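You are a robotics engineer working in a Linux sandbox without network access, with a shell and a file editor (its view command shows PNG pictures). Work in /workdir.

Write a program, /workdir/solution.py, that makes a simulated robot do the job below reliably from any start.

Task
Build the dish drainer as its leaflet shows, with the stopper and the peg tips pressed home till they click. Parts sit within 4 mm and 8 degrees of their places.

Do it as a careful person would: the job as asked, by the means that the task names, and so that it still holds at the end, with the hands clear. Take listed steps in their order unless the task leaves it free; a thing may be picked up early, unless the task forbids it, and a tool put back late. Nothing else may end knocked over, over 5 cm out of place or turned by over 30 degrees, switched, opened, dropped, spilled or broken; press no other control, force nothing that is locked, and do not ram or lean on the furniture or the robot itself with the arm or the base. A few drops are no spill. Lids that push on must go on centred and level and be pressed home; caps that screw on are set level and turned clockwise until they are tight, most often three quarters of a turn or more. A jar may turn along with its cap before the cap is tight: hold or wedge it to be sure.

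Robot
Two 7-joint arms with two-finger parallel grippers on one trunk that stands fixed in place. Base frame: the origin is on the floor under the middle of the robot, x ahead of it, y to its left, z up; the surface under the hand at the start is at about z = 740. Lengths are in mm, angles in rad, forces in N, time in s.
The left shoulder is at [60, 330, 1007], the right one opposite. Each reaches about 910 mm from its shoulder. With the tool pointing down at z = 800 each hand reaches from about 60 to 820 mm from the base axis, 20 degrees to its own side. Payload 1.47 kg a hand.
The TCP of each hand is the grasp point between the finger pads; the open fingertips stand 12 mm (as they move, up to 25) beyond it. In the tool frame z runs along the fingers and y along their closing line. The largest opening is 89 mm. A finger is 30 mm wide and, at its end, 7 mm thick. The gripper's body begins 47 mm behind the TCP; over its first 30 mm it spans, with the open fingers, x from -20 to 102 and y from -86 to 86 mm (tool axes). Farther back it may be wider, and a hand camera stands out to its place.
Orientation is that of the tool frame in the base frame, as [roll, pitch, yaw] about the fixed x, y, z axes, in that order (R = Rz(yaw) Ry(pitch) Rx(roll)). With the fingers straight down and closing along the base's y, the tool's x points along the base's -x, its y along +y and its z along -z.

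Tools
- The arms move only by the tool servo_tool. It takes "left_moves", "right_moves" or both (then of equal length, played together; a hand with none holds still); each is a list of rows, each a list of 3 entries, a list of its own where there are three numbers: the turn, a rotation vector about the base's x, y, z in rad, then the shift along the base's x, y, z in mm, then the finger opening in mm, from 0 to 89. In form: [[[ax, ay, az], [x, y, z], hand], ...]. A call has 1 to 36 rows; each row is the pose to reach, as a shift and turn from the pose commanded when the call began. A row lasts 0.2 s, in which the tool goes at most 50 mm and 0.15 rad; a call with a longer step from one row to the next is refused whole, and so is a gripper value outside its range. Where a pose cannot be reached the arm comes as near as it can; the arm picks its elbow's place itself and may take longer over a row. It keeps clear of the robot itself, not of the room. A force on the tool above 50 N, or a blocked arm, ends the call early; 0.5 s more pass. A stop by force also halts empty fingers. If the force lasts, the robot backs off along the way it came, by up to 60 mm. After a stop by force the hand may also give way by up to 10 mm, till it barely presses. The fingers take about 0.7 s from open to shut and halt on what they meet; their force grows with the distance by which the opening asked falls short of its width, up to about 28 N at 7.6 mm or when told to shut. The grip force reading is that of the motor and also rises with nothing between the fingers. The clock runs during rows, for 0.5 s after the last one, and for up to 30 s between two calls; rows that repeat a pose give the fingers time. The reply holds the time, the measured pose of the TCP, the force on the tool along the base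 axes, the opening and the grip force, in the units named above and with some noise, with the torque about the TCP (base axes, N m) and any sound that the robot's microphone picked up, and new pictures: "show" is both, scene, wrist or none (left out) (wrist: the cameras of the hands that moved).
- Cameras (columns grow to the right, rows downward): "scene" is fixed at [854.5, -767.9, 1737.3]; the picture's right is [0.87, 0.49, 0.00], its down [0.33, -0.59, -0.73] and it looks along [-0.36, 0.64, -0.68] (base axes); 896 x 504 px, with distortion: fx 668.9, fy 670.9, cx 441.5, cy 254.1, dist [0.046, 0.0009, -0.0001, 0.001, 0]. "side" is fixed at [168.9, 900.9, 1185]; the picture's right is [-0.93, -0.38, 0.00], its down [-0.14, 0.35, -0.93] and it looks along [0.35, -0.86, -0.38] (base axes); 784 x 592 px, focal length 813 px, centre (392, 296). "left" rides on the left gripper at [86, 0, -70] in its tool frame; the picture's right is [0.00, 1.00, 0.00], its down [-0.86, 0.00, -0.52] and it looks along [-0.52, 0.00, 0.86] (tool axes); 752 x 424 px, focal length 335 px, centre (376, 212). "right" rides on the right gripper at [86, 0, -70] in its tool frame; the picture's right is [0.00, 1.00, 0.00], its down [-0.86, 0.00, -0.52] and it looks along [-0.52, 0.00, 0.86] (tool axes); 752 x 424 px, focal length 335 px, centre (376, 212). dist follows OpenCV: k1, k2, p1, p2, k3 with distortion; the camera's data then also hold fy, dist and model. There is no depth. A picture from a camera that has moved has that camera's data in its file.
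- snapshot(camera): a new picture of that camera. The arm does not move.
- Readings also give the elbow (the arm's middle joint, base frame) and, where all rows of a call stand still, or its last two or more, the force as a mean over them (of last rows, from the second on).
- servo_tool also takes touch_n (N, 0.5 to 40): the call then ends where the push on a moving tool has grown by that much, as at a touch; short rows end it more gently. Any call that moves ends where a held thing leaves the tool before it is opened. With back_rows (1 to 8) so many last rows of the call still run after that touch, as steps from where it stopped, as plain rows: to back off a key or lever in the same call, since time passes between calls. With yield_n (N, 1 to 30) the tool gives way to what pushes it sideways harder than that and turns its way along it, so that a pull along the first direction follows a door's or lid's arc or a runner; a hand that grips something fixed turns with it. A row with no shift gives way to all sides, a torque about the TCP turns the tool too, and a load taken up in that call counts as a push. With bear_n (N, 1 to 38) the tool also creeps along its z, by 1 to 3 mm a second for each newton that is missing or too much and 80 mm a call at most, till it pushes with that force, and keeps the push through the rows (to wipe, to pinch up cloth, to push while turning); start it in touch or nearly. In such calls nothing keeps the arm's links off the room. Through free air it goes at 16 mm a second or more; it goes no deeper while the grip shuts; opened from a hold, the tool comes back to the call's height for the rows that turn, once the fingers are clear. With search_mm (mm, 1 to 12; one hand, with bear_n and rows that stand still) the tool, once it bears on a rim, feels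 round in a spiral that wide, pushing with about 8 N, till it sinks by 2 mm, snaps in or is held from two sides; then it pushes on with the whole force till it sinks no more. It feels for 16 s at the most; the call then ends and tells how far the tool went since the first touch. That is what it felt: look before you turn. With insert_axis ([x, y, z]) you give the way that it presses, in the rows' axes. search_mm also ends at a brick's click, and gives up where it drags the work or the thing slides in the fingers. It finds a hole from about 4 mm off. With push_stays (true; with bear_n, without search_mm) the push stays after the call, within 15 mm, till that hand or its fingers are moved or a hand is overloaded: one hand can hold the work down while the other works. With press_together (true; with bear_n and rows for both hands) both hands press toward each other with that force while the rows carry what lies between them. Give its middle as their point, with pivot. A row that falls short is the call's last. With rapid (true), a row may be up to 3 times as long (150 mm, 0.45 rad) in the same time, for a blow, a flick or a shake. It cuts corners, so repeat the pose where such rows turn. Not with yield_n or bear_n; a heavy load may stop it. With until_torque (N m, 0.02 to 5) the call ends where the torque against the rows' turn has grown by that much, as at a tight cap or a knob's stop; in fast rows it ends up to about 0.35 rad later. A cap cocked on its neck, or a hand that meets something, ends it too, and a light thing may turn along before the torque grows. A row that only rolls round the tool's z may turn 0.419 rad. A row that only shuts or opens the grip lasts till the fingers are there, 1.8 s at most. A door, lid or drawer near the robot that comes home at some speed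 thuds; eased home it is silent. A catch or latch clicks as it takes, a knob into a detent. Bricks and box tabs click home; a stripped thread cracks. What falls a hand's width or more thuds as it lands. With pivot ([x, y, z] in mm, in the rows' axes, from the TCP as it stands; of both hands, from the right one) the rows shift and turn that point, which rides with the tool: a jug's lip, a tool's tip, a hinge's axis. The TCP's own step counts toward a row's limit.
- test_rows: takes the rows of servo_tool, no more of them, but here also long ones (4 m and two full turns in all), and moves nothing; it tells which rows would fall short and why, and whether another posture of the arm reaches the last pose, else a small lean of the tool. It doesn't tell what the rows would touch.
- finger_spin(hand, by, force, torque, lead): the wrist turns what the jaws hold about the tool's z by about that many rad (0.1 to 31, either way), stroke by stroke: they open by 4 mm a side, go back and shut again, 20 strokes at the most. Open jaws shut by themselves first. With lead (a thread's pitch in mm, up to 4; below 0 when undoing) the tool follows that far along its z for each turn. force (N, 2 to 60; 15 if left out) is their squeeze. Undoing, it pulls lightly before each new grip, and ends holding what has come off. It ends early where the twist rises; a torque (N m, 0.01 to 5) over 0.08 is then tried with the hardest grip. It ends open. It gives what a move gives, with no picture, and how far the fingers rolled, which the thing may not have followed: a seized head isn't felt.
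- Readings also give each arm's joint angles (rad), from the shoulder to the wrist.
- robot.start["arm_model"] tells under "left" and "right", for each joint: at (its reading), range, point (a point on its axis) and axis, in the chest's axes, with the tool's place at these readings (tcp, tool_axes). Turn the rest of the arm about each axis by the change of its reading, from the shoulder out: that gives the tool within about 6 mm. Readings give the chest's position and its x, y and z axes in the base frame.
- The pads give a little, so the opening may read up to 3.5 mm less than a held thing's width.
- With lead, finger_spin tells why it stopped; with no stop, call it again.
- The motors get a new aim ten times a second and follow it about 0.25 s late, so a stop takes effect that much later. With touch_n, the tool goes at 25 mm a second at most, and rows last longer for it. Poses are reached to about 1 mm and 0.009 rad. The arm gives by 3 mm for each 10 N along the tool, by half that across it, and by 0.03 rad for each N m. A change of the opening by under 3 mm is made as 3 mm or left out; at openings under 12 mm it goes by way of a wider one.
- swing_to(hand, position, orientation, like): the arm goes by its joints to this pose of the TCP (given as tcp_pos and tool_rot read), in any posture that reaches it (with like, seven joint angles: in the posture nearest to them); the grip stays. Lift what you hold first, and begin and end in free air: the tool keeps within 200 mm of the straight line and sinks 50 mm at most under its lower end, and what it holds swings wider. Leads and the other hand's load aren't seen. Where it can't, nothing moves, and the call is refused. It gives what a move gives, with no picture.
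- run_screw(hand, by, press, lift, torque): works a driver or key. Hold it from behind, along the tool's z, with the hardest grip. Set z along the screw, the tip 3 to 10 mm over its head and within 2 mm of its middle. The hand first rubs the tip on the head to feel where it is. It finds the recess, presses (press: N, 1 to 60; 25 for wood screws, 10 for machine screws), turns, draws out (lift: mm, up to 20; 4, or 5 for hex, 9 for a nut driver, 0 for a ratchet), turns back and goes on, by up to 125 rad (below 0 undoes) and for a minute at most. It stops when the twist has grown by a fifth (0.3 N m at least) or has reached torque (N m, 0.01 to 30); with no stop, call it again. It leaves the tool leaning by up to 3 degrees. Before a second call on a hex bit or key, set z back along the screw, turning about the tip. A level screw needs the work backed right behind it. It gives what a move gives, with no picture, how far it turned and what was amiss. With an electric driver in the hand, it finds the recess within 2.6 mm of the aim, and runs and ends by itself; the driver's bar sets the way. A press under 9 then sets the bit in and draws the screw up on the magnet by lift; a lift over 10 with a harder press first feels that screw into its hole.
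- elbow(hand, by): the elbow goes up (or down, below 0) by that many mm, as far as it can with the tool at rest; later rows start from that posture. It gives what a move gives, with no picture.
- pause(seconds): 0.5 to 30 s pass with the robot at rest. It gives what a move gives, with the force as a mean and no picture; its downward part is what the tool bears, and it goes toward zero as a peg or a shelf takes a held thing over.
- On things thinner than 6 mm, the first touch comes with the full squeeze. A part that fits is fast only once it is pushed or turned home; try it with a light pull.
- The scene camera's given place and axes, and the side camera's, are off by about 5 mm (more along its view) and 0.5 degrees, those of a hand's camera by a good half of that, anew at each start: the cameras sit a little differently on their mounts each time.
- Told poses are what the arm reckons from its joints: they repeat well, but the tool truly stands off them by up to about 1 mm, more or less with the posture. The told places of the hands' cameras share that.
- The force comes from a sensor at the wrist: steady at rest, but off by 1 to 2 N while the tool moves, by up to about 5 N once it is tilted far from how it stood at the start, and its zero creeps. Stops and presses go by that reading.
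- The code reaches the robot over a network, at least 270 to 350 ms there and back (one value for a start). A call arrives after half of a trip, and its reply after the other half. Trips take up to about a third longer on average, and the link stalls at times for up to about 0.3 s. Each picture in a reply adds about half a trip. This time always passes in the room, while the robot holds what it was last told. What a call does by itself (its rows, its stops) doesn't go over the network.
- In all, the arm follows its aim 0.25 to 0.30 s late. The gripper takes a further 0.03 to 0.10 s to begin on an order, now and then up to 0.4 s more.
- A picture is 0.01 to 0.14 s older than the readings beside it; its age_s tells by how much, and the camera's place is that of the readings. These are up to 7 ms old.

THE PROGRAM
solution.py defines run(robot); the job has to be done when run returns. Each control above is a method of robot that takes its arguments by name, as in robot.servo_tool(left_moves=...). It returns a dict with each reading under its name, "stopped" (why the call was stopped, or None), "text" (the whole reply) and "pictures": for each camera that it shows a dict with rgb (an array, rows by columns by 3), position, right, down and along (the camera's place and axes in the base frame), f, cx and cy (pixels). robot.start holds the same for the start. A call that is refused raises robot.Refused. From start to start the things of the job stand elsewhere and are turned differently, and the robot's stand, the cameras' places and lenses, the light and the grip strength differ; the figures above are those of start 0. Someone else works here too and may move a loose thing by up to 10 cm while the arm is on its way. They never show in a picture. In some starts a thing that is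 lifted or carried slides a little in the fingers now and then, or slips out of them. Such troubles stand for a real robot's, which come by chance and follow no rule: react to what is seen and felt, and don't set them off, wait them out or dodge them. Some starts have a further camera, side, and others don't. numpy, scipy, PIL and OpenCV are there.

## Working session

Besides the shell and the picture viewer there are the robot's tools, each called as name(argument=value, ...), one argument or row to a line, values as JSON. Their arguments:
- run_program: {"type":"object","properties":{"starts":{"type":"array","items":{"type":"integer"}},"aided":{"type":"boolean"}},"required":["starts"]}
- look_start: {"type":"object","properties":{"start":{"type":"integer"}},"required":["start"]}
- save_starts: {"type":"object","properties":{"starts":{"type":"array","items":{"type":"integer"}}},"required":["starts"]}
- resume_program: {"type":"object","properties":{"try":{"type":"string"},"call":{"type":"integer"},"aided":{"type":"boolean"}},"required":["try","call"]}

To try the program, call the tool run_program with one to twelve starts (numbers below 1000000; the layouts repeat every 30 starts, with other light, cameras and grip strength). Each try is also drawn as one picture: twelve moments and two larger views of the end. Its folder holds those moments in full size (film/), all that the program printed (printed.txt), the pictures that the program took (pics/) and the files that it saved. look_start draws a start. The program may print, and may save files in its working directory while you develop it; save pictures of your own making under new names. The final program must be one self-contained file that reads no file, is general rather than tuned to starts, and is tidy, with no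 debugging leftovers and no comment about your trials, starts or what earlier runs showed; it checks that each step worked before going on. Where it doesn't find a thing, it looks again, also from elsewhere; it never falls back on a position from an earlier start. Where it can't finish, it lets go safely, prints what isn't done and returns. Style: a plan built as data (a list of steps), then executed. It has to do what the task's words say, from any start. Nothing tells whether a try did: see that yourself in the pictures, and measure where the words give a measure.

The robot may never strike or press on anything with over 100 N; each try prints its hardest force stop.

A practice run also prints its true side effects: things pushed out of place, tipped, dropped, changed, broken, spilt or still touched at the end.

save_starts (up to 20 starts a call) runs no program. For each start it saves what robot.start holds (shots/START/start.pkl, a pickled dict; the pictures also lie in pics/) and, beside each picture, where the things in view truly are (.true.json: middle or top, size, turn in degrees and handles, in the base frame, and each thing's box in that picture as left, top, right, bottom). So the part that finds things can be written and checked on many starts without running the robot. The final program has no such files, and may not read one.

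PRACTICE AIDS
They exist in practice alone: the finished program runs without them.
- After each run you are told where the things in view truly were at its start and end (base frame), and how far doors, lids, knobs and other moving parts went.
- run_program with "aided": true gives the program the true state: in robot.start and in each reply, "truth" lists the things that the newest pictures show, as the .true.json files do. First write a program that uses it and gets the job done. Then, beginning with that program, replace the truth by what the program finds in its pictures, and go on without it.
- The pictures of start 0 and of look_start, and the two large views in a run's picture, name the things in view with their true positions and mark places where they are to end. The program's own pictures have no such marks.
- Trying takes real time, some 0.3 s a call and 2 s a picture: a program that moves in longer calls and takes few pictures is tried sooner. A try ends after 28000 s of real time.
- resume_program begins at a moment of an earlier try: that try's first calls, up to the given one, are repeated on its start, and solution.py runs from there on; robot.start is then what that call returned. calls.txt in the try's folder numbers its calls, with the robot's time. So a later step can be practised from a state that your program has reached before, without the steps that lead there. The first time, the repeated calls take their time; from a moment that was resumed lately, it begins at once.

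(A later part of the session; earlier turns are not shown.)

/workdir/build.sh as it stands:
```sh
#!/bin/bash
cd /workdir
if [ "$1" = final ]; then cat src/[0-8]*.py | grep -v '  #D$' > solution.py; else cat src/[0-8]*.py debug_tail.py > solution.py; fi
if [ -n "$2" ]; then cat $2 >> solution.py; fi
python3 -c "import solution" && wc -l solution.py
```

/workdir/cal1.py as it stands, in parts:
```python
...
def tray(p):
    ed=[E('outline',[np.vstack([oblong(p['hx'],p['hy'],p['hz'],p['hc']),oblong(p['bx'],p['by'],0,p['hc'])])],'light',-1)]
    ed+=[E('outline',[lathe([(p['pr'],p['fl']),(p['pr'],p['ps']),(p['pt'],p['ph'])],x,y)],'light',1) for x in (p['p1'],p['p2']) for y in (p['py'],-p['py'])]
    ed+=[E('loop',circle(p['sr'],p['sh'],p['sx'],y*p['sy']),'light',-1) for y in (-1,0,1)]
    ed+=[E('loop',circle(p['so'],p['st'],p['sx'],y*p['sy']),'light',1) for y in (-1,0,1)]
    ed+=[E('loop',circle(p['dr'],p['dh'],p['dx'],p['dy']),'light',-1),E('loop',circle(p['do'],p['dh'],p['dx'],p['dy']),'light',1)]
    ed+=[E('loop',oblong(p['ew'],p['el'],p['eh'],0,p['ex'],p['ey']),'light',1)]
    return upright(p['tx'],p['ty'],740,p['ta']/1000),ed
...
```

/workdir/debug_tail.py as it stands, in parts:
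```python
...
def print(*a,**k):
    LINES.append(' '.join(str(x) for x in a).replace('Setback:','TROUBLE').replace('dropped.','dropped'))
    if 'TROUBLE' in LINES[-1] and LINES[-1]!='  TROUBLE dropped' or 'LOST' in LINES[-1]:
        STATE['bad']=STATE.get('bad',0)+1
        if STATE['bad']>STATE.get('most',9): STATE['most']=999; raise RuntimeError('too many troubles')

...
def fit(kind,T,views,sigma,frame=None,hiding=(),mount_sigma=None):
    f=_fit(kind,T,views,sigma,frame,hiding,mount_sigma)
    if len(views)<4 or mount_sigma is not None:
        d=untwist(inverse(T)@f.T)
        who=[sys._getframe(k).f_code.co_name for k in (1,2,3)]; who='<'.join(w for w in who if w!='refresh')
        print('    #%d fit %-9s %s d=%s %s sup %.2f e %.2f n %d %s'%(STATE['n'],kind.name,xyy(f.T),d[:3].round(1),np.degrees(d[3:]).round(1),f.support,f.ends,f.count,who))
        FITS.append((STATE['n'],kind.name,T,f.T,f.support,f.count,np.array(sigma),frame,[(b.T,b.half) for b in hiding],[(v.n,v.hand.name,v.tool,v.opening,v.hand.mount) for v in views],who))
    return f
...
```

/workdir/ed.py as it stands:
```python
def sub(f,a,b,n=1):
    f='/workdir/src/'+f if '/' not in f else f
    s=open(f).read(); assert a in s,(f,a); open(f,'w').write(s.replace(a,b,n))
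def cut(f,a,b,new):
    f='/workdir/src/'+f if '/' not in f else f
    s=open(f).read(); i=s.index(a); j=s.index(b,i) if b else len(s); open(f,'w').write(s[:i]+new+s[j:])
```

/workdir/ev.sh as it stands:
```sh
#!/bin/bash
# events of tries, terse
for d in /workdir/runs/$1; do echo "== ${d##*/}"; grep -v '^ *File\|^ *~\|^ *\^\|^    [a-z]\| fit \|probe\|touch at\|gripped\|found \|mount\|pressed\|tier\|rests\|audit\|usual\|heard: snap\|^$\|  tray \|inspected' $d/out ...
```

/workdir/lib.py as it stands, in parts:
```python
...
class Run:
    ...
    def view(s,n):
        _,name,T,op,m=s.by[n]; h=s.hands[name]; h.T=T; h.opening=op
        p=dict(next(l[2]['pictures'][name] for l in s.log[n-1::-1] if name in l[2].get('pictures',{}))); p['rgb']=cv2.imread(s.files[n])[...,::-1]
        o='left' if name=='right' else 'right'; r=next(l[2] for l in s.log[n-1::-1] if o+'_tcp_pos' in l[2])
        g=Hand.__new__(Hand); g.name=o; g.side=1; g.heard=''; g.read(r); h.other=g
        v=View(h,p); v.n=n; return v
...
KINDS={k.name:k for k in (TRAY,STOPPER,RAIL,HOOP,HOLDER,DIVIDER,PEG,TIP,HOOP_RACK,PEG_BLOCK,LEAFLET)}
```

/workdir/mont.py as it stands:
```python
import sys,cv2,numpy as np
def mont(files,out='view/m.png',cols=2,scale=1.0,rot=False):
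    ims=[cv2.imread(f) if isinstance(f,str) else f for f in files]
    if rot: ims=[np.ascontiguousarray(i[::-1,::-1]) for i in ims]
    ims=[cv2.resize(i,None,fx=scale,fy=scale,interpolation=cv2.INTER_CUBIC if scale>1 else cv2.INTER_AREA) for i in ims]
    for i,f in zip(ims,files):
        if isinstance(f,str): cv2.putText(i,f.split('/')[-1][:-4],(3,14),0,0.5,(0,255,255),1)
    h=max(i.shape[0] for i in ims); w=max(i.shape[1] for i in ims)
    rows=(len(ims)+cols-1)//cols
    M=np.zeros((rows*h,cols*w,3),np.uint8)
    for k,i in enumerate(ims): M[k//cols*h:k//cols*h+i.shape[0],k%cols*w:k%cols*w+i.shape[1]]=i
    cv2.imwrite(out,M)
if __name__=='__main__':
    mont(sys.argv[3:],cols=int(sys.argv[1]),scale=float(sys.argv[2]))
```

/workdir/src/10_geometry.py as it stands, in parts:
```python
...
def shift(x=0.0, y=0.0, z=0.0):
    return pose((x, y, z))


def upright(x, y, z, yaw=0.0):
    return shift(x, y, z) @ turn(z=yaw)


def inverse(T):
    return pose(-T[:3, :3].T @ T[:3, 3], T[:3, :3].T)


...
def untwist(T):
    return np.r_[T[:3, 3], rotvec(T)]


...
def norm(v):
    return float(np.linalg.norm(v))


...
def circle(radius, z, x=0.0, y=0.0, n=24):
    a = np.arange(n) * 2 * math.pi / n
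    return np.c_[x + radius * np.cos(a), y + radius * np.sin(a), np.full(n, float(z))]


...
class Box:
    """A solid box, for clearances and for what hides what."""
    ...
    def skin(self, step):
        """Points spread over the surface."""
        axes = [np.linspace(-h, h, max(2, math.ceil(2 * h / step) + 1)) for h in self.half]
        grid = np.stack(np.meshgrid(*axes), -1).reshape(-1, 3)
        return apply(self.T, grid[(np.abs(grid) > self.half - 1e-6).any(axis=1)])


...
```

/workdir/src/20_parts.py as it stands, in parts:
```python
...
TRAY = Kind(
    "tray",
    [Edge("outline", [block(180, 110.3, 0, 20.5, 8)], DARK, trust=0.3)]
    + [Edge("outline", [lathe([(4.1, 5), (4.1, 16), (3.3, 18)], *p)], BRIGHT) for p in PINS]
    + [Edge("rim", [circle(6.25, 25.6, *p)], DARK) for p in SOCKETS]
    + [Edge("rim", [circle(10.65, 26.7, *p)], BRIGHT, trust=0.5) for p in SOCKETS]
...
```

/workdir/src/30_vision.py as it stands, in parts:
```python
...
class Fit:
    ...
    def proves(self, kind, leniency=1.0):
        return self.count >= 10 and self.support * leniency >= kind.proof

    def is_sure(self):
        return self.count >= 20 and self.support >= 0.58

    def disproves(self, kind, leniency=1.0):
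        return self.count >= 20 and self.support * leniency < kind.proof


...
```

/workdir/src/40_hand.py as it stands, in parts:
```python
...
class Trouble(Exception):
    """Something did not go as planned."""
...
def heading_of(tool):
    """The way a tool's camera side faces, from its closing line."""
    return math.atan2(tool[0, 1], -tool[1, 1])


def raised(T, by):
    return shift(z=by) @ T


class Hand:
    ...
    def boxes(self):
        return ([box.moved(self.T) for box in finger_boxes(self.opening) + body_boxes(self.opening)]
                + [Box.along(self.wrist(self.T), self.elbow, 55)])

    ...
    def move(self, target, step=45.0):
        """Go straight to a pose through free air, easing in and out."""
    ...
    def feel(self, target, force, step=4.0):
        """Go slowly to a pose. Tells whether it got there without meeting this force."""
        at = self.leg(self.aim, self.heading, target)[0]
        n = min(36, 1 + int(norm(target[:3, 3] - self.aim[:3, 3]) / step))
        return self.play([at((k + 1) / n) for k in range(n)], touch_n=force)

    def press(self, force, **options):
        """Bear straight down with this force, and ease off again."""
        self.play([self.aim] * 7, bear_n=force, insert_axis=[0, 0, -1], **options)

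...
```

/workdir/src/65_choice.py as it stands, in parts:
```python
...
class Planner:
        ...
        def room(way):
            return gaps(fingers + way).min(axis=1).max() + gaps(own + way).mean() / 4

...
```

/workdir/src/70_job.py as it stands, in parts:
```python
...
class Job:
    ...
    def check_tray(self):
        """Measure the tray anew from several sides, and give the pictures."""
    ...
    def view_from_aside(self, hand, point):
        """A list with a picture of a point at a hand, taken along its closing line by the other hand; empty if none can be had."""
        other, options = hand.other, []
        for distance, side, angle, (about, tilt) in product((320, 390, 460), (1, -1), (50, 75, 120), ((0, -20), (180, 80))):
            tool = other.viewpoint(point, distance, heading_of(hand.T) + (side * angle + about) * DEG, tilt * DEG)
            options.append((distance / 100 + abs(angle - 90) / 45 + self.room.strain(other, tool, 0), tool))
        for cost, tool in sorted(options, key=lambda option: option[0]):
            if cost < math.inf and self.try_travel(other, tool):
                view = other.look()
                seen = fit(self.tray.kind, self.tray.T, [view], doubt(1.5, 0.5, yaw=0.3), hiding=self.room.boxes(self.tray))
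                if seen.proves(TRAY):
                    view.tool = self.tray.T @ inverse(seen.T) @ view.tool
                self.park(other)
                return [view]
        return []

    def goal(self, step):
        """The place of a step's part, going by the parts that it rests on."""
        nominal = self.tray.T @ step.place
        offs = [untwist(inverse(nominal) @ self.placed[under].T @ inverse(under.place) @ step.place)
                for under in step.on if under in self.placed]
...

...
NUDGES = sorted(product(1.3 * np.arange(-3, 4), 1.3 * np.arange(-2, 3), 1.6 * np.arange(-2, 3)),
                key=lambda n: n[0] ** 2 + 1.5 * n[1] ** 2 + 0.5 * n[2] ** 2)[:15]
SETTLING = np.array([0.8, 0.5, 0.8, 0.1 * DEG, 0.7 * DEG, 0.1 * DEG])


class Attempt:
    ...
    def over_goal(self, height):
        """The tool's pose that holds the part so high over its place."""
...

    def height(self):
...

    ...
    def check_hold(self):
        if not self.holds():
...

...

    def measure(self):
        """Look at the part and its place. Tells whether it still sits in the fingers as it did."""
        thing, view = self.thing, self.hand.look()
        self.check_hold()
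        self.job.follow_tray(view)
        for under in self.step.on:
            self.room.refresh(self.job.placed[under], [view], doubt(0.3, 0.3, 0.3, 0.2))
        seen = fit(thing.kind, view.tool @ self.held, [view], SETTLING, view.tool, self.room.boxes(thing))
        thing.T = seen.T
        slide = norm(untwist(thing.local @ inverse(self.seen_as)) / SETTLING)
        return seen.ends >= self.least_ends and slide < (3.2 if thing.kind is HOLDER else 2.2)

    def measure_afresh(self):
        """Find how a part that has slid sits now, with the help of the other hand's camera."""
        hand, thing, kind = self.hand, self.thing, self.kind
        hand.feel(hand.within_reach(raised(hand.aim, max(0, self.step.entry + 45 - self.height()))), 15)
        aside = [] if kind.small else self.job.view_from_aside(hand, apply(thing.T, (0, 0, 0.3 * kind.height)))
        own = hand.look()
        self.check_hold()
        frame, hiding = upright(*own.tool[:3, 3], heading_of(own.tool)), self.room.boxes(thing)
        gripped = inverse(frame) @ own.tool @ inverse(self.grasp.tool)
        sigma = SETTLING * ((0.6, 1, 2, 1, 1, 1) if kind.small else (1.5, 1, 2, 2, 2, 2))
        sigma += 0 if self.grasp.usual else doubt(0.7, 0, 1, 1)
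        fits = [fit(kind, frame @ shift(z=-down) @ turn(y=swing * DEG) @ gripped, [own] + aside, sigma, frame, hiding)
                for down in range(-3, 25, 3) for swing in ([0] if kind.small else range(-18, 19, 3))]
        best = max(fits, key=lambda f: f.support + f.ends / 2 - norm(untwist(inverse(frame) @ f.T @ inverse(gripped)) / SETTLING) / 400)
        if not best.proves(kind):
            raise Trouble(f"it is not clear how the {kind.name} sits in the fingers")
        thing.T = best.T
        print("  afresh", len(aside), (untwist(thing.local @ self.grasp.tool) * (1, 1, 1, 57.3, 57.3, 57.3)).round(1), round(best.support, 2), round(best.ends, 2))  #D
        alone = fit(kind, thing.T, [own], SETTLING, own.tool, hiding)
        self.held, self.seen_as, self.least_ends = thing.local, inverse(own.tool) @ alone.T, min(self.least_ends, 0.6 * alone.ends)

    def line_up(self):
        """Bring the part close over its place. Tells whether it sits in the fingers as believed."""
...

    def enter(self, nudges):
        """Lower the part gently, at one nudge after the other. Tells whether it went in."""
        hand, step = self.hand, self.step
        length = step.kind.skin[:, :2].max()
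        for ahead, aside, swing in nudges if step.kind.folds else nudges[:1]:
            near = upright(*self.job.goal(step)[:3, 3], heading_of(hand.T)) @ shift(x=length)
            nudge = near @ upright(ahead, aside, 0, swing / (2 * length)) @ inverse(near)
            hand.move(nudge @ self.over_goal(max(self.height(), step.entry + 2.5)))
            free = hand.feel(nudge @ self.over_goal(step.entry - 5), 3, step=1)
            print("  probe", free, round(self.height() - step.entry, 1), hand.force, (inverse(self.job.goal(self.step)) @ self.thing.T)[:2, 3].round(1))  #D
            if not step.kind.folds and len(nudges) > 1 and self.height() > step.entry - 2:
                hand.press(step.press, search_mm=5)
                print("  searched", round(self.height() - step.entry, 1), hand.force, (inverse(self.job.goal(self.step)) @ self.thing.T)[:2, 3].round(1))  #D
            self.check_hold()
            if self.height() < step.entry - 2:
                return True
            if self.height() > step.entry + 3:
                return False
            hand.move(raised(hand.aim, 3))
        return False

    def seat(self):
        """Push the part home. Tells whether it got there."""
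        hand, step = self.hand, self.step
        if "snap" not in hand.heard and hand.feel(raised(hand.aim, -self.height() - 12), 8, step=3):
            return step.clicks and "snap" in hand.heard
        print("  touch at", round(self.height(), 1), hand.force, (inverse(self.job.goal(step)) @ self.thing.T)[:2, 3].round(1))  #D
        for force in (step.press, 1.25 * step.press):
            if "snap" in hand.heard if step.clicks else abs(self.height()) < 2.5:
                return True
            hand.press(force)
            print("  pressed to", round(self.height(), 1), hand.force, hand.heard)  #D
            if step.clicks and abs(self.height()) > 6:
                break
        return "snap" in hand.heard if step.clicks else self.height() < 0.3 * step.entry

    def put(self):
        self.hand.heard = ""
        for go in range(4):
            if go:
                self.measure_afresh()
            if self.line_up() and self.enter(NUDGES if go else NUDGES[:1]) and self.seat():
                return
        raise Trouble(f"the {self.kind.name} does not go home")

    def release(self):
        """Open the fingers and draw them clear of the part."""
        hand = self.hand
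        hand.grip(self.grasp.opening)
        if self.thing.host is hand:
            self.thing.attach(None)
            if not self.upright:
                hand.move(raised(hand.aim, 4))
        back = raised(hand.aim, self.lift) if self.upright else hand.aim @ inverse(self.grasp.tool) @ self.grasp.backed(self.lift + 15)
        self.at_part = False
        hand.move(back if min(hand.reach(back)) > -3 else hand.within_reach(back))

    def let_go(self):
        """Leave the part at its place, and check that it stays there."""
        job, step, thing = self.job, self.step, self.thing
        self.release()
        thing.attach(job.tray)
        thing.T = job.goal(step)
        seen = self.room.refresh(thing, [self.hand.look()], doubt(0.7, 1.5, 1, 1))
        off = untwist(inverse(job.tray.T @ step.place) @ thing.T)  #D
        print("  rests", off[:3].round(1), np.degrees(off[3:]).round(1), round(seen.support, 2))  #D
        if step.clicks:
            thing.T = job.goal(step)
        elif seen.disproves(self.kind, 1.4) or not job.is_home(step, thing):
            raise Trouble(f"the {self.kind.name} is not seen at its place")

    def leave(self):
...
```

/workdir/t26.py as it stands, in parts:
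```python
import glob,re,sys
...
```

```bash
cd /workdir; cat > t27.py <<'E'
from lib import *
# refit the logged 'measure' fits of held parts with a tighter doubt across the jaws
for d in sys.argv[1:]:
  for dd in sorted(glob.glob('runs/'+d)):
    R=Run(dd)
    for n,name,T,fT,sup,cnt,sigma,frame,hid,views,who in R.fits:
        if not who.startswith('measure<') or frame is None: continue
        v=R.view(views[0][0]); v.hand.mount=views[0][4]; k=KINDS[name]; hiding=[Box(a,b) for a,b in hid]
        a=fit(k,T,[v],sigma,frame,hiding)
        da=untwist(inverse(frame)@a.T@inverse(T)@frame)
        if abs(da[1])<0.6 and a.ends>0.6: continue
        b=fit(k,T,[v],sigma*(1,0.1,1,1,1,1),frame,hiding); db=untwist(inverse(frame)@b.T@inverse(T)@frame)
        print(dd[-2:],n,name,da[:3].round(1),round(a.support,2),round(a.ends,2),a.count,'|',db[:3].round(1),round(b.support,2),round(b.ends,2),b.count,flush=True)
E
time python3 t27.py '038*' '039*'
```

```text
37 256 hoop [-0.2 -0.  -0.3] 0.58 0.34 136 | [-0.3 -0.  -0.3] 0.58 0.34 136
50 395 divider [-0.5 -0.7  0.2] 0.82 0.7 132 | [-0.1 -0.  -0.1] 0.68 0.69 133
50 397 divider [-0.5 -0.6  0.3] 0.89 0.85 132 | [ 0.1 -0.  -0.1] 0.74 0.85 137
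51 91 stopper [-0.4 -0.1 -0.3] 0.54 0.6 24 | [-0.4 -0.  -0.3] 0.56 0.6 23
51 241 hoop [ 0.1 -0.2 -0.2] 0.6 0.38 112 | [-0.1 -0.  -0.1] 0.55 0.31 108
51 408 holder [-1.5 -1.   2.2] 0.6 0.88 418 | [-0.6 -0.1  0.5] 0.52 0.87 433
51 421 holder [-0.9 -0.7  1.7] 0.59 0.91 417 | [-0.1 -0.   0.2] 0.57 0.93 415
51 423 holder [-0.9 -0.7  1.7] 0.61 0.91 418 | [-0.1 -0.   0.2] 0.57 0.92 415
51 442 holder [-0.8 -0.7  1.6] 0.57 0.89 418 | [-0.1 -0.   0.1] 0.57 0.92 416
51 444 holder [-0.8 -0.7  1.5] 0.58 0.9 418 | [-0.1 -0.   0.1] 0.56 0.92 416
51 465 divider [ 0.5 -0.4  0.3] 0.82 0.18 108 | [ 0.6 -0.1  0.3] 0.75 0.37 107
51 645 tip [0.  0.7 0.4] 0.5 0.51 28 | [-0.1  0.   0.5] 0.37 0.5 29
57 535 tip [-0.8  0.2 -0.5] 0.51 0.58 28 | [-0.8  0.  -0.6] 0.53 0.58 27
57 559 tip [-0.2 -0.6  0.4] 0.52 0.58 30 | [-0.3 -0.   0.3] 0.45 0.56 30
58 304 holder [-0.6 -0.7  1.3] 0.61 0.93 408 | [-0.  -0.1  0.1] 0.59 0.93 422
58 306 holder [-0.6 -0.7  1.3] 0.62 0.92 408 | [-0.  -0.1  0.1] 0.58 0.93 422
31 279 hoop [ 0.2 -0.8  0.1] 0.7 0.96 164 | [ 0.  -0.1  0.4] 0.5 0.94 116
31 281 hoop [ 0.2 -0.8  0.2] 0.7 0.97 164 | [ 0.1 -0.1  0.4] 0.49 0.95 116
31 323 hoop [ 0.2 -1.   0.1] 0.7 0.94 164 | [-0.  -0.1  0.2] 0.44 0.8 115
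31 325 hoop [ 0.2 -0.9  0.2] 0.71 0.96 164 | [-0.  -0.1  0.2] 0.42 0.88 115
31 513 tip [-0.7 -0.1 -0.3] 0.46 0.53 27 | [-0.7 -0.  -0.3] 0.46 0.53 27
32 567 tip [-1.  -0.2 -0.2] 0.47 0.6 30 | [-0.9  0.  -0.2] 0.45 0.57 30
32 569 tip [-0.5 -0.6 -0.3] 0.61 0.72 41 | [-0.7  0.   0.1] 0.55 0.65 41
55 270 hoop [ 0.  -2.7 -0.1] 0.32 0.52 125 | [0.3 0.  0.2] 0.8 0.95 67
55 285 hoop [ 0.9 -2.8  0.4] 0.34 0.66 127 | [-0.  0. -0.] 0.8 0.97 59
55 302 hoop [ 0.3 -2.9  0.1] 0.31 0.2 118 | [ 0.  0. -0.] 0.78 0.97 56
55 342 holder [-0.3 -0.7  0.9] 0.6 0.83 433 | [ 0.2 -0.  -0.3] 0.6 0.92 452
55 344 holder [-0.2 -0.6  0.8] 0.61 0.85 433 | [ 0.4  0.  -0.5] 0.6 0.93 452
55 549 tip [ 0.4 -0.3  0.6] 0.45 0.57 30 | [0.4 0.  0.6] 0.42 0.55 31
59 208 hoop [ 0.2  0.4 -0. ] 0.67 0.57 113 | [1.1 0.1 0.1] 0.66 0.93 117
59 435 peg [-0.6 -0.3 -2.3] 0.72 0.5 85 | [ 0.1 -0.  -0.4] 0.75 0.42 84
59 511 tip [-0.5  0.2  0.3] 0.46 0.58 28 | [-0.5  0.   0.3] 0.45 0.58 28
59 538 tip [-0.3 -0.9  0.3] 0.58 0.56 29 | [-0.5 -0.  -0.2] 0.56 0.66 28
real	0m40.902s
user	1m16.681s
sys	0m1.051s
```

```bash
cd /workdir; cp -r src src_bak_039; cat > e.py <<'E'
from ed import *
f='70_job.py'
sub(f,'''                if seen.proves(TRAY):
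                    view.tool = self.tray.T @ inverse(seen.T) @ view.tool
''','''                if seen.is_sure() and norm(seen.T[:3, 3] - self.tray.T[:3, 3]) > 3:
                    self.tray.T = seen.T
                elif seen.proves(TRAY):
                    view.tool = self.tray.T @ inverse(seen.T) @ view.tool
''')
sub(f,'''                key=lambda n: n[0] ** 2 + 1.5 * n[1] ** 2 + 0.5 * n[2] ** 2)[:15]
''','''                key=lambda n: n[0] ** 2 + 1.5 * n[1] ** 2 + 0.5 * n[2] ** 2)[:15]
ROUND_NUDGES = [(0, 0, 0), *circle(1.2, 0, n=6), *circle(2.3, 0, n=8)]
''')
sub(f,'''    def measure(self):
''','''    def fit_held(self, T, view):
        """The fit of the held part about a pose: midway between the jaws, unless it clearly is not."""
        midway, loose = (fit(self.kind, T, [view], SETTLING * (1, play, 1, 1, 1, 1), view.tool, self.room.boxes(self.thing))
                         for play in (0.1, 1))
        return loose if loose.support > midway.support + 0.1 else midway

    def measure(self):
''')
sub(f,"seen = fit(thing.kind, view.tool @ self.held, [view], SETTLING, view.tool, self.room.boxes(thing))","seen = self.fit_held(view.tool @ self.held, view)")
sub(f,"alone = fit(kind, thing.T, [own], SETTLING, own.tool, hiding)","alone = self.fit_held(thing.T, own)")
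cut(f,"    def enter(self, nudges):","    def seat(self):",'''    def enter(self, nudges, depth):
        """Lower the part gently, at one nudge after the other. Tells whether it went in by this depth."""
        hand, step = self.hand, self.step
        length = step.kind.skin[:, :2].max()
        for ahead, aside, swing in nudges:
            near = upright(*self.job.goal(step)[:3, 3], heading_of(hand.T)) @ shift(x=length)
            nudge = near @ upright(ahead, aside, 0, swing / (2 * length)) @ inverse(near)
            hand.move(nudge @ self.over_goal(max(self.height(), step.entry + 2.5)))
            hand.feel(nudge @ self.over_goal(step.entry - 5), 3, step=1)
            print("  probe", self.height() < step.entry - 4.5, round(self.height() - step.entry, 1), hand.force, (inverse(self.job.goal(self.step)) @ self.thing.T)[:2, 3].round(1))  #D
            self.check_hold()
            if self.height() < step.entry - depth:
                return True
            if self.height() > step.entry + 3:
                return False
            hand.move(raised(hand.aim, 3))
        return False

''')
cut(f,"    def put(self):","    def release(self):",'''    def put(self):
        """Bring the part home. After a miss it is measured afresh, and its place is felt for."""
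        self.hand.heard, nudges, depth = "", NUDGES if self.kind.folds else ROUND_NUDGES, 2.0
        for go in range(5):
            if go:
                self.measure_afresh()
            if self.line_up() and self.enter(nudges if go else nudges[:1], depth):
                if self.seat():
                    return
                depth = 2.0 if self.step.clicks else 3.5
        raise Trouble(f"the {self.kind.name} does not go home")

''')
sub(f,'''        if step.clicks:
            thing.T = job.goal(step)
        elif''','''        if step.clicks:
            thing.T = job.goal(step)
            if seen.disproves(self.kind, 2):
                job.check_tray()
        elif''')
sub('40_hand.py','''    def press(self, force, **options):
        """Bear straight down with this force, and ease off again."""
        self.play([self.aim] * 7, bear_n=force, insert_axis=[0, 0, -1], **options)''','''    def press(self, force):
        """Bear straight down with this force, and ease off again."""
        self.play([self.aim] * 7, bear_n=force, insert_axis=[0, 0, -1])''')
E
python3 e.py; ./build.sh; grep -n "def circle" -A6 src/10_geometry.py; grep -h 'fit \(tip\|stopper\) .*let_go' runs/038*/out.txt runs/039*/out.txt | sed 's/.*sup//' | awk '{printf "%s/%s ",$1,$5}'; sed -n 290,312p src/70_job.py
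```

```text
2193 solution.py
80:def circle(radius, z, x=0.0, y=0.0, n=24):
81-    a = np.arange(n) * 2 * math.pi / n
82-    return np.c_[x + radius * np.cos(a), y + radius * np.sin(a), np.full(n, float(z))]
83-
84-
85-def oblong(half_x, half_y, z, corner=0.0, x=0.0, y=0.0):
86-    """A level rectangle with round corners, anticlockwise from above."""
0.94/50 0.97/43 0.98/48 0.94/44 0.94/53 0.97/51 0.97/53 0.95/53 0.94/57 0.98/47 0.97/51 0.97/47 0.87/56 0.93/52 0.94/51 0.93/44 0.94/61 0.97/54 0.96/55 0.97/55 0.94/57 0.98/55 0.98/53 0.95/52 0.93/54 0.97/56 0.96/49 0.92/54 0.93/60 0.98/46 0.92/55 0.97/52 0.94/55 0.97/57 0.90/55 0.90/54 0.02/58 0.98/53 0.95/55 0.93/53 0.95/56 0.97/48 0.97/49 0.97/45 0.95/53 0.90/53 0.97/51 0.97/47 
    def carry_out(self, step):
        """Have goes at a step till it is done, and look for the part anew after each that fails."""
        idle = 0
        for _ in range(10):
            if step in self.placed or idle > 2 or any(under not in self.placed for under in step.on):
                return
            print(step.words)
            self.model_tray()
            thing, handling = self.choose(step)
            idle = 0 if handling else idle + 1
            if handling:
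                self.handle(step, thing, handling)
            else:
                print(f"  Setback: there is no {step.kind.name} that can be taken.")
            if step not in self.placed:
                self.check_tray()
                if not self.search(thing) and not handling:
                    return

    def audit(self):
        """Look at all that has been placed once more."""
        views = self.check_tray()
```

run_program(
  starts=[34,36,38,39,40,41],
)

```text
start 34: the program ran to its end; ended at 1567 s after 755 calls; force stops 0; side effects: none; picture: runs/040_start34/film.png
truly, at the start (base frame, mm): bamboo rail middle [462.0, 273.0, 750.0], turned -76.0 degrees; bamboo rail middle [493.0, -40.0, 750.0], turned 81.0 degrees; plate hoop middle [577.0, 331.0, 794.0], turned 7.0 degrees; plate hoop middle [613.0, 336.0, 794.0], turned 7.0 degrees; plate hoop middle [649.0, 341.0, 794.0], turned 7.0 degrees; plate hoop middle [684.0, 345.0, 794.0], turned 7.0 degrees; plate hoop middle [720.0, 350.0, 794.0], turned 7.0 degrees; plate hoop middle [756.0, 354.0, 794.0], turned 7.0 degrees; glass peg middle [655.0, -301.0, 801.0], turned 99.0 degrees; glass peg middle [611.0, -308.0, 801.0], turned 99.0 degrees; glass peg middle [567.0, -315.0, 801.0], turned 99.0 degrees; cream cutlery holder middle [677.0, -193.0, 790.0], turned -88.0 degrees; divider middle [699.0, -294.0, 800.0], turned -81.0 degrees; divider middle [743.0, -287.0, 800.0], turned -81.0 degrees; peg tip middle [425.0, -266.0, 750.0], turned -171.0 degrees; peg tip middle [849.0, -256.0, 750.0], turned -23.0 degrees
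truly, at the end (base frame, mm): bamboo rail middle [702.0, 133.0, 755.0], turned -90.0 degrees; bamboo rail middle [602.0, 132.0, 755.0], turned 90.0 degrees; plate hoop middle [652.0, 206.0, 795.0], turned 90.0 degrees; plate hoop middle [652.0, 176.0, 795.0], turned 91.0 degrees; plate hoop middle [652.0, 147.0, 795.0], turned 91.0 degrees; plate hoop middle [652.0, 115.0, 795.0], turned 90.0 degrees; plate hoop middle [653.0, 89.0, 795.0], turned 90.0 degrees; plate hoop middle [652.0, 60.0, 795.0], turned 90.0 degrees; glass peg middle [580.0, -10.0, 802.0], turned 118.0 degrees; glass peg middle [652.0, -10.0, 802.0], turned 154.0 degrees; glass peg middle [724.0, -9.0, 802.0], turned 72.0 degrees; cream cutlery holder middle [694.0, -75.0, 795.0], turned -90.0 degrees; divider middle [711.0, -75.0, 805.0], turned -90.0 degrees; divider middle [676.0, -76.0, 805.0], turned -90.0 degrees; peg tip middle [724.0, -9.0, 858.0], turned -118.0 degrees; peg tip middle [580.0, -10.0, 858.0], turned 127.0 degrees
 cpu 154.5 calls 755 undone [] 1 troubles

start 36: the program ran to its end; ended at 1266 s after 625 calls; force stops 0; side effects: none; picture: runs/040_start36/film.png
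truly, at the start (base frame, mm): bamboo rail middle [411.0, 364.0, 750.0], turned -121.0 degrees; bamboo rail middle [434.0, 38.0, 750.0], turned -85.0 degrees; plate hoop middle [514.0, 401.0, 794.0], turned 0.0 degrees; plate hoop middle [550.0, 401.0, 794.0], turned 0.0 degrees; plate hoop middle [586.0, 400.0, 794.0], turned 0.0 degrees; plate hoop middle [622.0, 400.0, 794.0], turned 0.0 degrees; plate hoop middle [658.0, 400.0, 794.0], turned 0.0 degrees; plate hoop middle [694.0, 400.0, 794.0], turned 0.0 degrees; glass peg middle [537.0, -174.0, 801.0], turned 113.0 degrees; glass peg middle [496.0, -191.0, 801.0], turned 113.0 degrees; glass peg middle [454.0, -209.0, 801.0], turned 113.0 degrees; cream cutlery holder middle [873.0, -119.0, 790.0], turned 36.0 degrees; divider middle [577.0, -157.0, 800.0], turned -67.0 degrees; divider middle [619.0, -139.0, 800.0], turned -67.0 degrees; peg tip middle [392.0, -230.0, 750.0], turned -32.0 degrees; peg tip middle [679.0, -143.0, 750.0], turned -90.0 degrees
truly, at the end (base frame, mm): bamboo rail middle [652.0, 183.0, 755.0], turned 90.0 degrees; bamboo rail middle [552.0, 183.0, 755.0], turned -90.0 degrees; plate hoop middle [603.0, 255.0, 795.0], turned -89.0 degrees; plate hoop middle [603.0, 226.0, 795.0], turned -90.0 degrees; plate hoop middle [602.0, 197.0, 795.0], turned -90.0 degrees; plate hoop middle [602.0, 168.0, 795.0], turned -90.0 degrees; plate hoop middle [603.0, 139.0, 795.0], turned -90.0 degrees; plate hoop middle [602.0, 110.0, 795.0], turned -90.0 degrees; glass peg middle [530.0, 40.0, 802.0], turned 137.0 degrees; glass peg middle [602.0, 40.0, 802.0], turned 150.0 degrees; glass peg middle [674.0, 40.0, 802.0], turned 122.0 degrees; cream cutlery holder middle [645.0, -26.0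, 795.0], turned 90.0 degrees; divider middle [662.0, -27.0, 805.0], turned -90.0 degrees; divider middle [627.0, -26.0, 805.0], turned 90.0 degrees; peg tip middle [674.0, 40.0, 858.0], turned 30.0 degrees; peg tip middle [602.0, 40.0, 858.0], turned -105.0 degrees
 cpu 145.2 calls 625 undone [] 1 troubles

start 38: the program ran to its end; ended at 2584 s after 1230 calls; force stops 0; side effects: none; picture: runs/040_start38/film.png
truly, at the start (base frame, mm): bamboo rail middle [363.0, 242.0, 750.0], turned 58.0 degrees; bamboo rail middle [410.0, 5.0, 750.0], turned -87.0 degrees; plate hoop middle [502.0, 333.0, 794.0], turned -1.0 degrees; plate hoop middle [538.0, 333.0, 794.0], turned -1.0 degrees; plate hoop middle [574.0, 332.0, 794.0], turned -1.0 degrees; plate hoop middle [610.0, 332.0, 794.0], turned -1.0 degrees; plate hoop middle [646.0, 331.0, 794.0], turned -1.0 degrees; plate hoop middle [682.0, 331.0, 794.0], turned -1.0 degrees; glass peg middle [570.0, -310.0, 801.0], turned 89.0 degrees; glass peg middle [525.0, -309.0, 801.0], turned 89.0 degrees; glass peg middle [480.0, -308.0, 801.0], turned 89.0 degrees; cream cutlery holder middle [553.0, -212.0, 790.0], turned -78.0 degrees; divider middle [614.0, -311.0, 800.0], turned -91.0 degrees; divider middle [659.0, -312.0, 800.0], turned -91.0 degrees; peg tip middle [390.0, -130.0, 750.0], turned 64.0 degrees; peg tip middle [435.0, -142.0, 750.0], turned 19.0 degrees
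truly, at the end (base frame, mm): bamboo rail middle [602.0, 132.0, 755.0], turned -90.0 degrees; bamboo rail middle [502.0, 133.0, 755.0], turned -90.0 degrees; plate hoop middle [551.0, 204.0, 795.0], turned -90.0 degrees; plate hoop middle [551.0, 176.0, 795.0], turned -90.0 degrees; plate hoop middle [552.0, 147.0, 795.0], turned -90.0 degrees; plate hoop middle [552.0, 118.0, 795.0], turned -90.0 degrees; plate hoop middle [551.0, 89.0, 795.0], turned -90.0 degrees; plate hoop middle [552.0, 60.0, 795.0], turned -90.0 degrees; glass peg middle [480.0, -10.0, 802.0], turned 120.0 degrees; glass peg middle [552.0, -10.0, 802.0], turned 153.0 degrees; glass peg middle [624.0, -10.0, 802.0], turned 168.0 degrees; cream cutlery holder middle [594.0, -75.0, 795.0], turned -90.0 degrees; divider middle [613.0, -75.0, 805.0], turned -90.0 degrees; divider middle [577.0, -75.0, 805.0], turned -90.0 degrees; peg tip middle [624.0, -10.0, 858.0], turned 53.0 degrees; peg tip middle [552.0, -10.0, 858.0], turned -36.0 degrees
RuntimeError('too many troubles') cpu 214.4 calls 1230 undone ['tip 3 on '] 10 troubles

start 39: the program ran to its end; ended at 2354 s after 1172 calls; force stops 0; side effects: none; picture: runs/040_start39/film.png
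truly, at the start (base frame, mm): bamboo rail middle [333.0, 166.0, 750.0], turned 90.0 degrees; bamboo rail middle [265.0, 9.0, 750.0], turned -85.0 degrees; plate hoop middle [437.0, 303.0, 794.0], turned 4.0 degrees; plate hoop middle [473.0, 305.0, 794.0], turned 4.0 degrees; plate hoop middle [509.0, 308.0, 794.0], turned 4.0 degrees; plate hoop middle [545.0, 310.0, 794.0], turned 4.0 degrees; plate hoop middle [581.0, 312.0, 794.0], turned 4.0 degrees; plate hoop middle [617.0, 314.0, 794.0], turned 4.0 degrees; glass peg middle [476.0, -322.0, 801.0], turned 92.0 degrees; glass peg middle [431.0, -324.0, 801.0], turned 92.0 degrees; glass peg middle [386.0, -326.0, 801.0], turned 92.0 degrees; cream cutlery holder middle [590.0, -232.0, 790.0], turned 93.0 degrees; divider middle [520.0, -321.0, 800.0], turned -88.0 degrees; divider middle [565.0, -319.0, 800.0], turned -88.0 degrees; peg tip middle [345.0, -209.0, 750.0], turned -21.0 degrees; peg tip middle [346.0, -110.0, 750.0], turned 165.0 degrees
truly, at the end (base frame, mm): bamboo rail middle [452.0, 82.0, 755.0], turned 90.0 degrees; bamboo rail middle [552.0, 82.0, 755.0], turned -90.0 degrees; plate hoop middle [502.0, 155.0, 795.0], turned 90.0 degrees; plate hoop middle [501.0, 126.0, 795.0], turned 90.0 degrees; plate hoop middle [501.0, 97.0, 795.0], turned 90.0 degrees; plate hoop middle [501.0, 67.0, 795.0], turned 90.0 degrees; plate hoop middle [501.0, 39.0, 795.0], turned 90.0 degrees; plate hoop middle [502.0, 9.0, 795.0], turned 90.0 degrees; glass peg middle [430.0, -60.0, 802.0], turned 120.0 degrees; glass peg middle [502.0, -60.0, 802.0], turned 150.0 degrees; glass peg middle [574.0, -60.0, 802.0], turned 133.0 degrees; cream cutlery holder middle [545.0, -126.0, 795.0], turned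 90.0 degrees; divider middle [563.0, -125.0, 805.0], turned 90.0 degrees; divider middle [527.0, -126.0, 805.0], turned 90.0 degrees; peg tip middle [574.0, -60.0, 858.0], turned -56.0 degrees; peg tip middle [502.0, -60.0, 858.0], turned 105.0 degrees
RuntimeError('too many troubles') cpu 187.3 calls 1172 undone ['tip 3 on '] 10 troubles

start 40: the program ran to its end; ended at 2249 s after 1053 calls; force stops 0; side effects: none; picture: runs/040_start40/film.png
truly, at the start (base frame, mm): bamboo rail middle [355.0, 254.0, 750.0], turned -100.0 degrees; bamboo rail middle [372.0, -62.0, 750.0], turned -94.0 degrees; plate hoop middle [501.0, 322.0, 794.0], turned 7.0 degrees; plate hoop middle [537.0, 326.0, 794.0], turned 7.0 degrees; plate hoop middle [572.0, 331.0, 794.0], turned 7.0 degrees; plate hoop middle [608.0, 335.0, 794.0], turned 7.0 degrees; plate hoop middle [644.0, 340.0, 794.0], turned 7.0 degrees; plate hoop middle [680.0, 344.0, 794.0], turned 7.0 degrees; glass peg middle [531.0, -269.0, 801.0], turned 90.0 degrees; glass peg middle [486.0, -269.0, 801.0], turned 90.0 degrees; glass peg middle [441.0, -269.0, 801.0], turned 90.0 degrees; cream cutlery holder middle [627.0, -183.0, 790.0], turned -92.0 degrees; divider middle [575.0, -269.0, 800.0], turned -90.0 degrees; divider middle [620.0, -269.0, 800.0], turned -90.0 degrees; peg tip middle [331.0, 77.0, 750.0], turned 77.0 degrees; peg tip middle [410.0, -203.0, 750.0], turned -91.0 degrees
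truly, at the end (base frame, mm): bamboo rail middle [502.0, 132.0, 755.0], turned 90.0 degrees; bamboo rail middle [602.0, 132.0, 755.0], turned -90.0 degrees; plate hoop middle [552.0, 204.0, 795.0], turned 90.0 degrees; plate hoop middle [552.0, 176.0, 795.0], turned 90.0 degrees; plate hoop middle [552.0, 147.0, 795.0], turned 90.0 degrees; plate hoop middle [552.0, 117.0, 795.0], turned 90.0 degrees; plate hoop middle [552.0, 88.0, 795.0], turned 90.0 degrees; plate hoop middle [553.0, 60.0, 795.0], turned 91.0 degrees; glass peg middle [480.0, -10.0, 802.0], turned 120.0 degrees; glass peg middle [552.0, -10.0, 802.0], turned 134.0 degrees; glass peg middle [624.0, -9.0, 802.0], turned 135.0 degrees; cream cutlery holder middle [595.0, -76.0, 795.0], turned -90.0 degrees; divider middle [613.0, -76.0, 805.0], turned -90.0 degrees; divider middle [577.0, -76.0, 805.0], turned -90.0 degrees; peg tip middle [624.0, -9.0, 858.0], turned 121.0 degrees; peg tip middle [480.0, -10.0, 858.0], turned -46.0 degrees
 cpu 272.8 calls 1053 undone [] 2 troubles

start 41: the program ran to its end; ended at 5474 s after 2271 calls; force stops 0; side effects: dry wall0 is still touched; picture: runs/040_start41/film.png
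truly, at the start (base frame, mm): bamboo rail middle [319.0, 340.0, 750.0], turned 89.0 degrees; bamboo rail middle [331.0, 1.0, 750.0], turned -83.0 degrees; plate hoop middle [454.0, 424.0, 794.0], turned -2.0 degrees; plate hoop middle [490.0, 422.0, 794.0], turned -2.0 degrees; plate hoop middle [526.0, 421.0, 794.0], turned -2.0 degrees; plate hoop middle [562.0, 419.0, 794.0], turned -2.0 degrees; plate hoop middle [598.0, 418.0, 794.0], turned -2.0 degrees; plate hoop middle [634.0, 416.0, 794.0], turned -2.0 degrees; glass peg middle [502.0, -225.0, 801.0], turned 90.0 degrees; glass peg middle [457.0, -225.0, 801.0], turned 90.0 degrees; glass peg middle [412.0, -225.0, 801.0], turned 90.0 degrees; cream cutlery holder middle [557.0, -130.0, 790.0], turned -80.0 degrees; divider middle [546.0, -225.0, 800.0], turned -90.0 degrees; divider middle [591.0, -225.0, 800.0], turned -90.0 degrees; peg tip middle [332.0, 173.0, 750.0], turned -98.0 degrees; peg tip middle [319.0, -147.0, 750.0], turned 150.0 degrees
truly, at the end (base frame, mm): bamboo rail middle [452.0, 182.0, 755.0], turned -90.0 degrees; bamboo rail middle [552.0, 182.0, 755.0], turned -90.0 degrees; plate hoop middle [502.0, 255.0, 795.0], turned -90.0 degrees; plate hoop middle [503.0, 223.0, 795.0], turned -90.0 degrees; plate hoop middle [501.0, 194.0, 795.0], turned -90.0 degrees; plate hoop middle [502.0, 168.0, 795.0], turned -90.0 degrees; plate hoop middle [502.0, 140.0, 795.0], turned -90.0 degrees; plate hoop middle [502.0, 110.0, 795.0], turned -90.0 degrees; glass peg middle [430.0, 40.0, 802.0], turned 120.0 degrees; glass peg middle [500.0, 40.0, 803.0], turned 128.0 degrees; glass peg middle [574.0, 40.0, 802.0], turned 134.0 degrees; cream cutlery holder middle [544.0, -25.0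, 800.0], turned -89.0 degrees; divider middle [564.0, -27.0, 928.0], turned 90.0 degrees; divider middle [519.0, 37.0, 800.0], turned 91.0 degrees; peg tip middle [497.0, 40.0, 859.0], turned -61.0 degrees; peg tip middle [574.0, 40.0, 858.0], turned -150.0 degrees
RuntimeError('too many troubles') cpu 2208.5 calls 2271 undone ['divider 1', 'divider 2', 'tip 2 on '] 10 troubles
```

```bash
cd /workdir; ./ev.sh '040*' 90 2600; python3 t26.py '.' '040*' | cut -c1-300
```

```text
== 040_start34
stopper|ra1| af|ra2| af|ho1|ho2|ho3|ho4| af|ho5| af|ho6|cutlery holder|di1| af|di2|pe1|pe2|pe3|ti1|ti2|ti3| #565  the held thing left the tool| TROUBLE the right hand was stopped| FOUND tip [ 729.8 -198.3 748.8 -87. 90. ] None|ti3| pick right RELAY [ 516.5 -213.7 740.3 -156.4 0. ] [-18.2 3. 29.2 170.6 150. ] 16.4 3 pass| FOUND tip [ 517.1 -213.6 750.8 -0.1 0. ] None|ti3|The dish drainer is built.|cpu 154.5 calls 755|

== 040_start36
stopper|ra1| #114  the held thing left the tool| TROUBLE the left hand was stopped| FOUND rail [622.5 187.5 755.2 89.4 0. ] None|ra1|ra2|ho1|ho2|ho3|ho4|ho5| af|ho6|cutlery holder| af|di1|di2|pe1|pe2|pe3|ti1|ti2|ti3|The dish drainer is built.|cpu 145.2 calls 625|

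== 040_start38
stopper|ra1| af|ra2| af|ho1|ho2|ho3|ho4|ho5|ho6|cutlery holder| af|di1| af|di2| af|pe1|pe2|pe3|ti1|ti2|ti3| TROUBLE the tip is not where it was.| FOUND tip [ 448.8 -218.8 751.1 15.1 0. ] None|ti3| TROUBLE the tip is not where it was.| FOUND tip [ 448.6 -218.8 750.7 -150.4 0. ] None|ti3| TROUBLE the tip is not where it was.| FOUND tip [ 448.6 -218.7 751. -87.4 0. ] None|ti3| TROUBLE the tip is not where it was.| FOUND tip [ 448.7 -218.7 750.8 0. 0. ] None|ti3| TROUBLE the tip is not where it was.| FOUND tip [ 448.6 -218.7 751. 119.6 0. ] None|ti3| TROUBLE the tip is not where it was.| FOUND tip [ 448.6 -218.9 750.6 119.5 0. ] None|ti3| TROUBLE the tip is not where it was.| FOUND tip [ 448.7 -218.9 751.1 14.5 0. ] None|ti3| TROUBLE the tip is not where it was.| FOUND tip [ 448.6 -218.9 751.3 14.6 0. ] None|ti3| TROUBLE the tip is not where it was.| FOUND tip [ 448.8 -218.9 751. -150.4 0. ] None|ti3| TROUBLE the tip is not where it was.|cpu 214.4 calls 1230|

== 040_start39
stopper|ra1|ra2|ho1|ho2| af|ho3|ho4|ho5| af|ho6|cutlery holder| af|di1|di2|pe1|pe2|pe3|ti1|ti2|ti3| TROUBLE the tip is not where it was.| FOUND tip [ 402.2 -225.6 752. 0.2 0. ] None|ti3| TROUBLE the tip is not where it was.| FOUND tip [ 402.3 -225.5 752.2 15.3 0. ] None|ti3| TROUBLE the tip is not where it was.| FOUND tip [ 402.4 -225.7 752.1 -0. 0. ] None|ti3| TROUBLE the tip is not where it was.| FOUND tip [ 402.4 -225.8 751.6 -0.1 0. ] None|ti3| TROUBLE the tip is not where it was.| FOUND tip [ 402.5 -225.6 752.2 -150.9 0. ] None|ti3| TROUBLE the tip is not where it was.| FOUND tip [ 402.2 -225.7 751.5 0. 0. ] None|ti3| TROUBLE the tip is not where it was.| FOUND tip [ 402.3 -225.6 751.9 118.3 0. ] None|ti3| TROUBLE the tip is not where it was.| FOUND tip [ 402.4 -225.5 752.4 -88.1 0. ]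 None|ti3| TROUBLE the tip is not where it was.| FOUND tip [ 402.1 -225.9 751.5 17.1 0. ] None|ti3| TROUBLE the tip is not where it was.|cpu 187.3 calls 1172|

== 040_start40
stopper| #88  the held thing left the tool| TROUBLE the right hand was stopped| FOUND stopper [471.7 -86. 756.1 -89.7 114.8] None|stopper| pick right RELAY [ 398. -374.4 763.1 163.2 150. ] [-18.2 2.6 -9. 171.9 30. ] 61.0 109 pas| #169  the held thing left the tool| FOUND stopper [ 339.5 -461.8 750.2 88.5 113.8] None|stopper| pick right RELAY [ 398. -374.4 744.1 156.5 30. ] [ -20.6 -5.1 16. -166. 135. ] 23.8 57 pa| FOUND stopper [ 399.2 -375. 751.9 179.5 0. ] None|stopper|ra1| TROUBLE the rail is not where it was.| FOUND rail [377.6 339.1 748.9 78.7 0. ] None|ra1| af|ra2| af|ho1| af|ho2| af|ho3| af|ho4| af|ho5|ho6|cutlery holder| af| af|di1|di2| af|pe1|pe2|pe3|ti1|ti2|ti3|The dish drainer is built.|cpu 272.8 calls 1053|

== 040_start41
stopper| af|ra1| TROUBLE the rail is not where it was.| FOUND rail [315.2 340.3 754.1 88.9 10.2] None|ra1| af|ra2| pick right ODD [-50. 0. 29. 0. 180.] 8.7 89 | TROUBLE the rail is not where it was.| FOUND rail [315.2 340.5 754.3 88.8 11.1] None|ra2| pick left ODD [ 50. 0. 29. -0. 180.] 8.8 89 | af|ho1|ho2|ho3|ho4|ho5|ho6| af|cutlery holder| af|di1|di2|pe1|pe2|pe3|ti1|ti2| af|ti3| FOUND divider [563.1 -26.6 804.4 90.3 0.2] tray| FOUND divider [526.7 -27. 804.5 90.1 0.1] tray| FOUND tip [502. 41.1 862.7 -89.7 0.8] tray|di1| af| af| af| af| TROUBLE the divider does not go home.| FOUND divider [527.7 35.1 806.9 90.3 0.5] None|di1| af| af| af| af| TROUBLE the divider does not go home.| FOUND divider [528. 35.1 807.1 91. 2.4] None|di1| TROUBLE the divider is not where it was.| FOUND divider [527.6 34.4 800.3 -88.9 0. ] None|di1| af| af| af| af| TROUBLE the divider does not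 go home.| FOUND divider [515.9 34.6 798.9 -89. 10.7] None|di1| TROUBLE the fingers met something.| FOUND divider [562.2 -34.9 808. 89.7 9. ] None|di1| pick left ODD [ 22.7 0. 114.9 180. 135. ] 8.7 -90 pass| TROUBLE the fingers did not close| FOUND divider [562.1 -34. 807.9 90.1 9.4] None|di1| pick right ODD [ 14. 0. 111.5 -0. 180. ] 9.4 90 pass| TROUBLE the fingers met something.| FOUND divider [562.2 -33.9 808.3 90. 9.2] None|di1| pick right ODD [ 8.4 0. 115.7 0. 150. ] 10.4 90 pass| odd [-0. 0.5 -0.2 1.8 -6.4 0.9] 0.56 18| af| af| af| af| TROUBLE the divider does not go home.|cpu 2208.5 calls 2271|

040:34 rail 1 on af P-4.8(0.2,0.1) t0.5
040:34 rail 2 on af P-5.3(0.4,0.1) t0.5
040:34 hoop 4 in af P-5.0(0.3,0.4) t0.9
040:34 hoop 5 in F-0.1(0.1,0.2) af P-5.4(-0.1,-0.3) t-1.4
040:34 divider 1 F-0.6(-1.2,0.) af P-5.1(-0.5,-0.5) t1.3
040:36 hoop 5 in af P-4.5(-0.,0.4) t-1.0
040:36 cutlery h af P-5.3(-0.8,0.3) t-0.8
040:38 rail 1 on F-1.6(-0.5,0.1) af P-4.7(-0.6,-0.2) t0.6
040:38 rail 2 on F-1.7(-0.5,0.3) af F-1.2(-0.3,-0.1) F0.0(0.7,1.2) F-4.3(-0.5,-0.4) t0.4
040:38 cutlery h F-1.8(0.9,-0.) af P-5.1(-0.8,0.) t-0.7
040:38 divider 1 F-0.7(-1.5,-0.3) af P-4.9(-0.8,-0.2) t0.3
040:38 divider 2 F-0.6(-1.3,-0.4) af P-4.7(-1.,0.1) t0.2
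040:39 hoop 2 in F1.8(-0.4,-0.3) af P-5.7(0.4,0.2) t-0.0
040:39 hoop 5 in F-1.5(-0.1,0.) af P-5.3(-0.1,0.2) t1.4
040:39 cutlery h F-0.4(1.3,0.3) af P-4.8(-0.1,-0.1) t0.6
040:40 rail 1 on af F-0.0(0.4,0.2) F-0.2(0.5,1.2) F0.9(-0.8,-0.4) F1.2(-1.7,-0.3) P-4.8(1.8,0.5) t0.8
040:40 rail 2 on af F-1.8(0.4,0.3) F-4.5(0.6,0.8) t0.6
040:40 hoop 1 in af P-5.1(0.4,-0.3) t-1.7
040:40 hoop 2 in af P-5.3(0.4,0.1) t-2.2
040:40 hoop 3 in af P-4.6(0.2,0.2) t0.7
040:40 hoop 4 in af P-5.9(-0.2,0.5) t0.2
040:40 cutlery h F-2.8(0.5,-0.1) t6.6 p5.4 p4.4 af F-2.8(0.3,-0.4) F-3.1(0.7,0.9) F-2.9(0.4,-0.5) F-3.0(-1.5,0.2) F-2.9(1.5,-0.2) F-2.9(0.2,-1.6) F-2.6(0.2,1.8) F-2.8(-1.3,0.4) F-2.8(-1.4,-0.7) F-2.8(2.,1.1) F-2.7(1.1,-1.2) F-2.8(0.3,-0.6) F-2.9(-0.5,-2.4) F-2.8(0.9,2.7) F-2.9(-0.2,0.5) af P-4.8(0.2
040:40 divider 2 F-0.5(-0.9,-0.1) af P-5.4(-0.5,-0.6) t0.3
040:41 stopper i F-1.8(-0.3,0.2) af F-2.7(-0.2,-0.2) t-0.4 p-3.0
040:41 rail 1 on af P-5.0(-0.4,-0.2) t1.0
040:41 rail 2 on af P-5.0(-0.2,0.2) t-0.1
040:41 hoop 6 in F-1.1(0.2,-0.2) af P-4.8(0.4,-0.1) t-1.9
040:41 cutlery h F-1.9(0.8,0.) af P-4.8(-0.1,0.7) t-1.3
040:41 tip 2 on  af P-4.7(-0.,0.1) t0.7 p-6.4
040:41 divider 1 af af af af
040:41 divider 1 af af af af
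040:41 divider 1 af af af af
040:41 divider 1 af af af af
```

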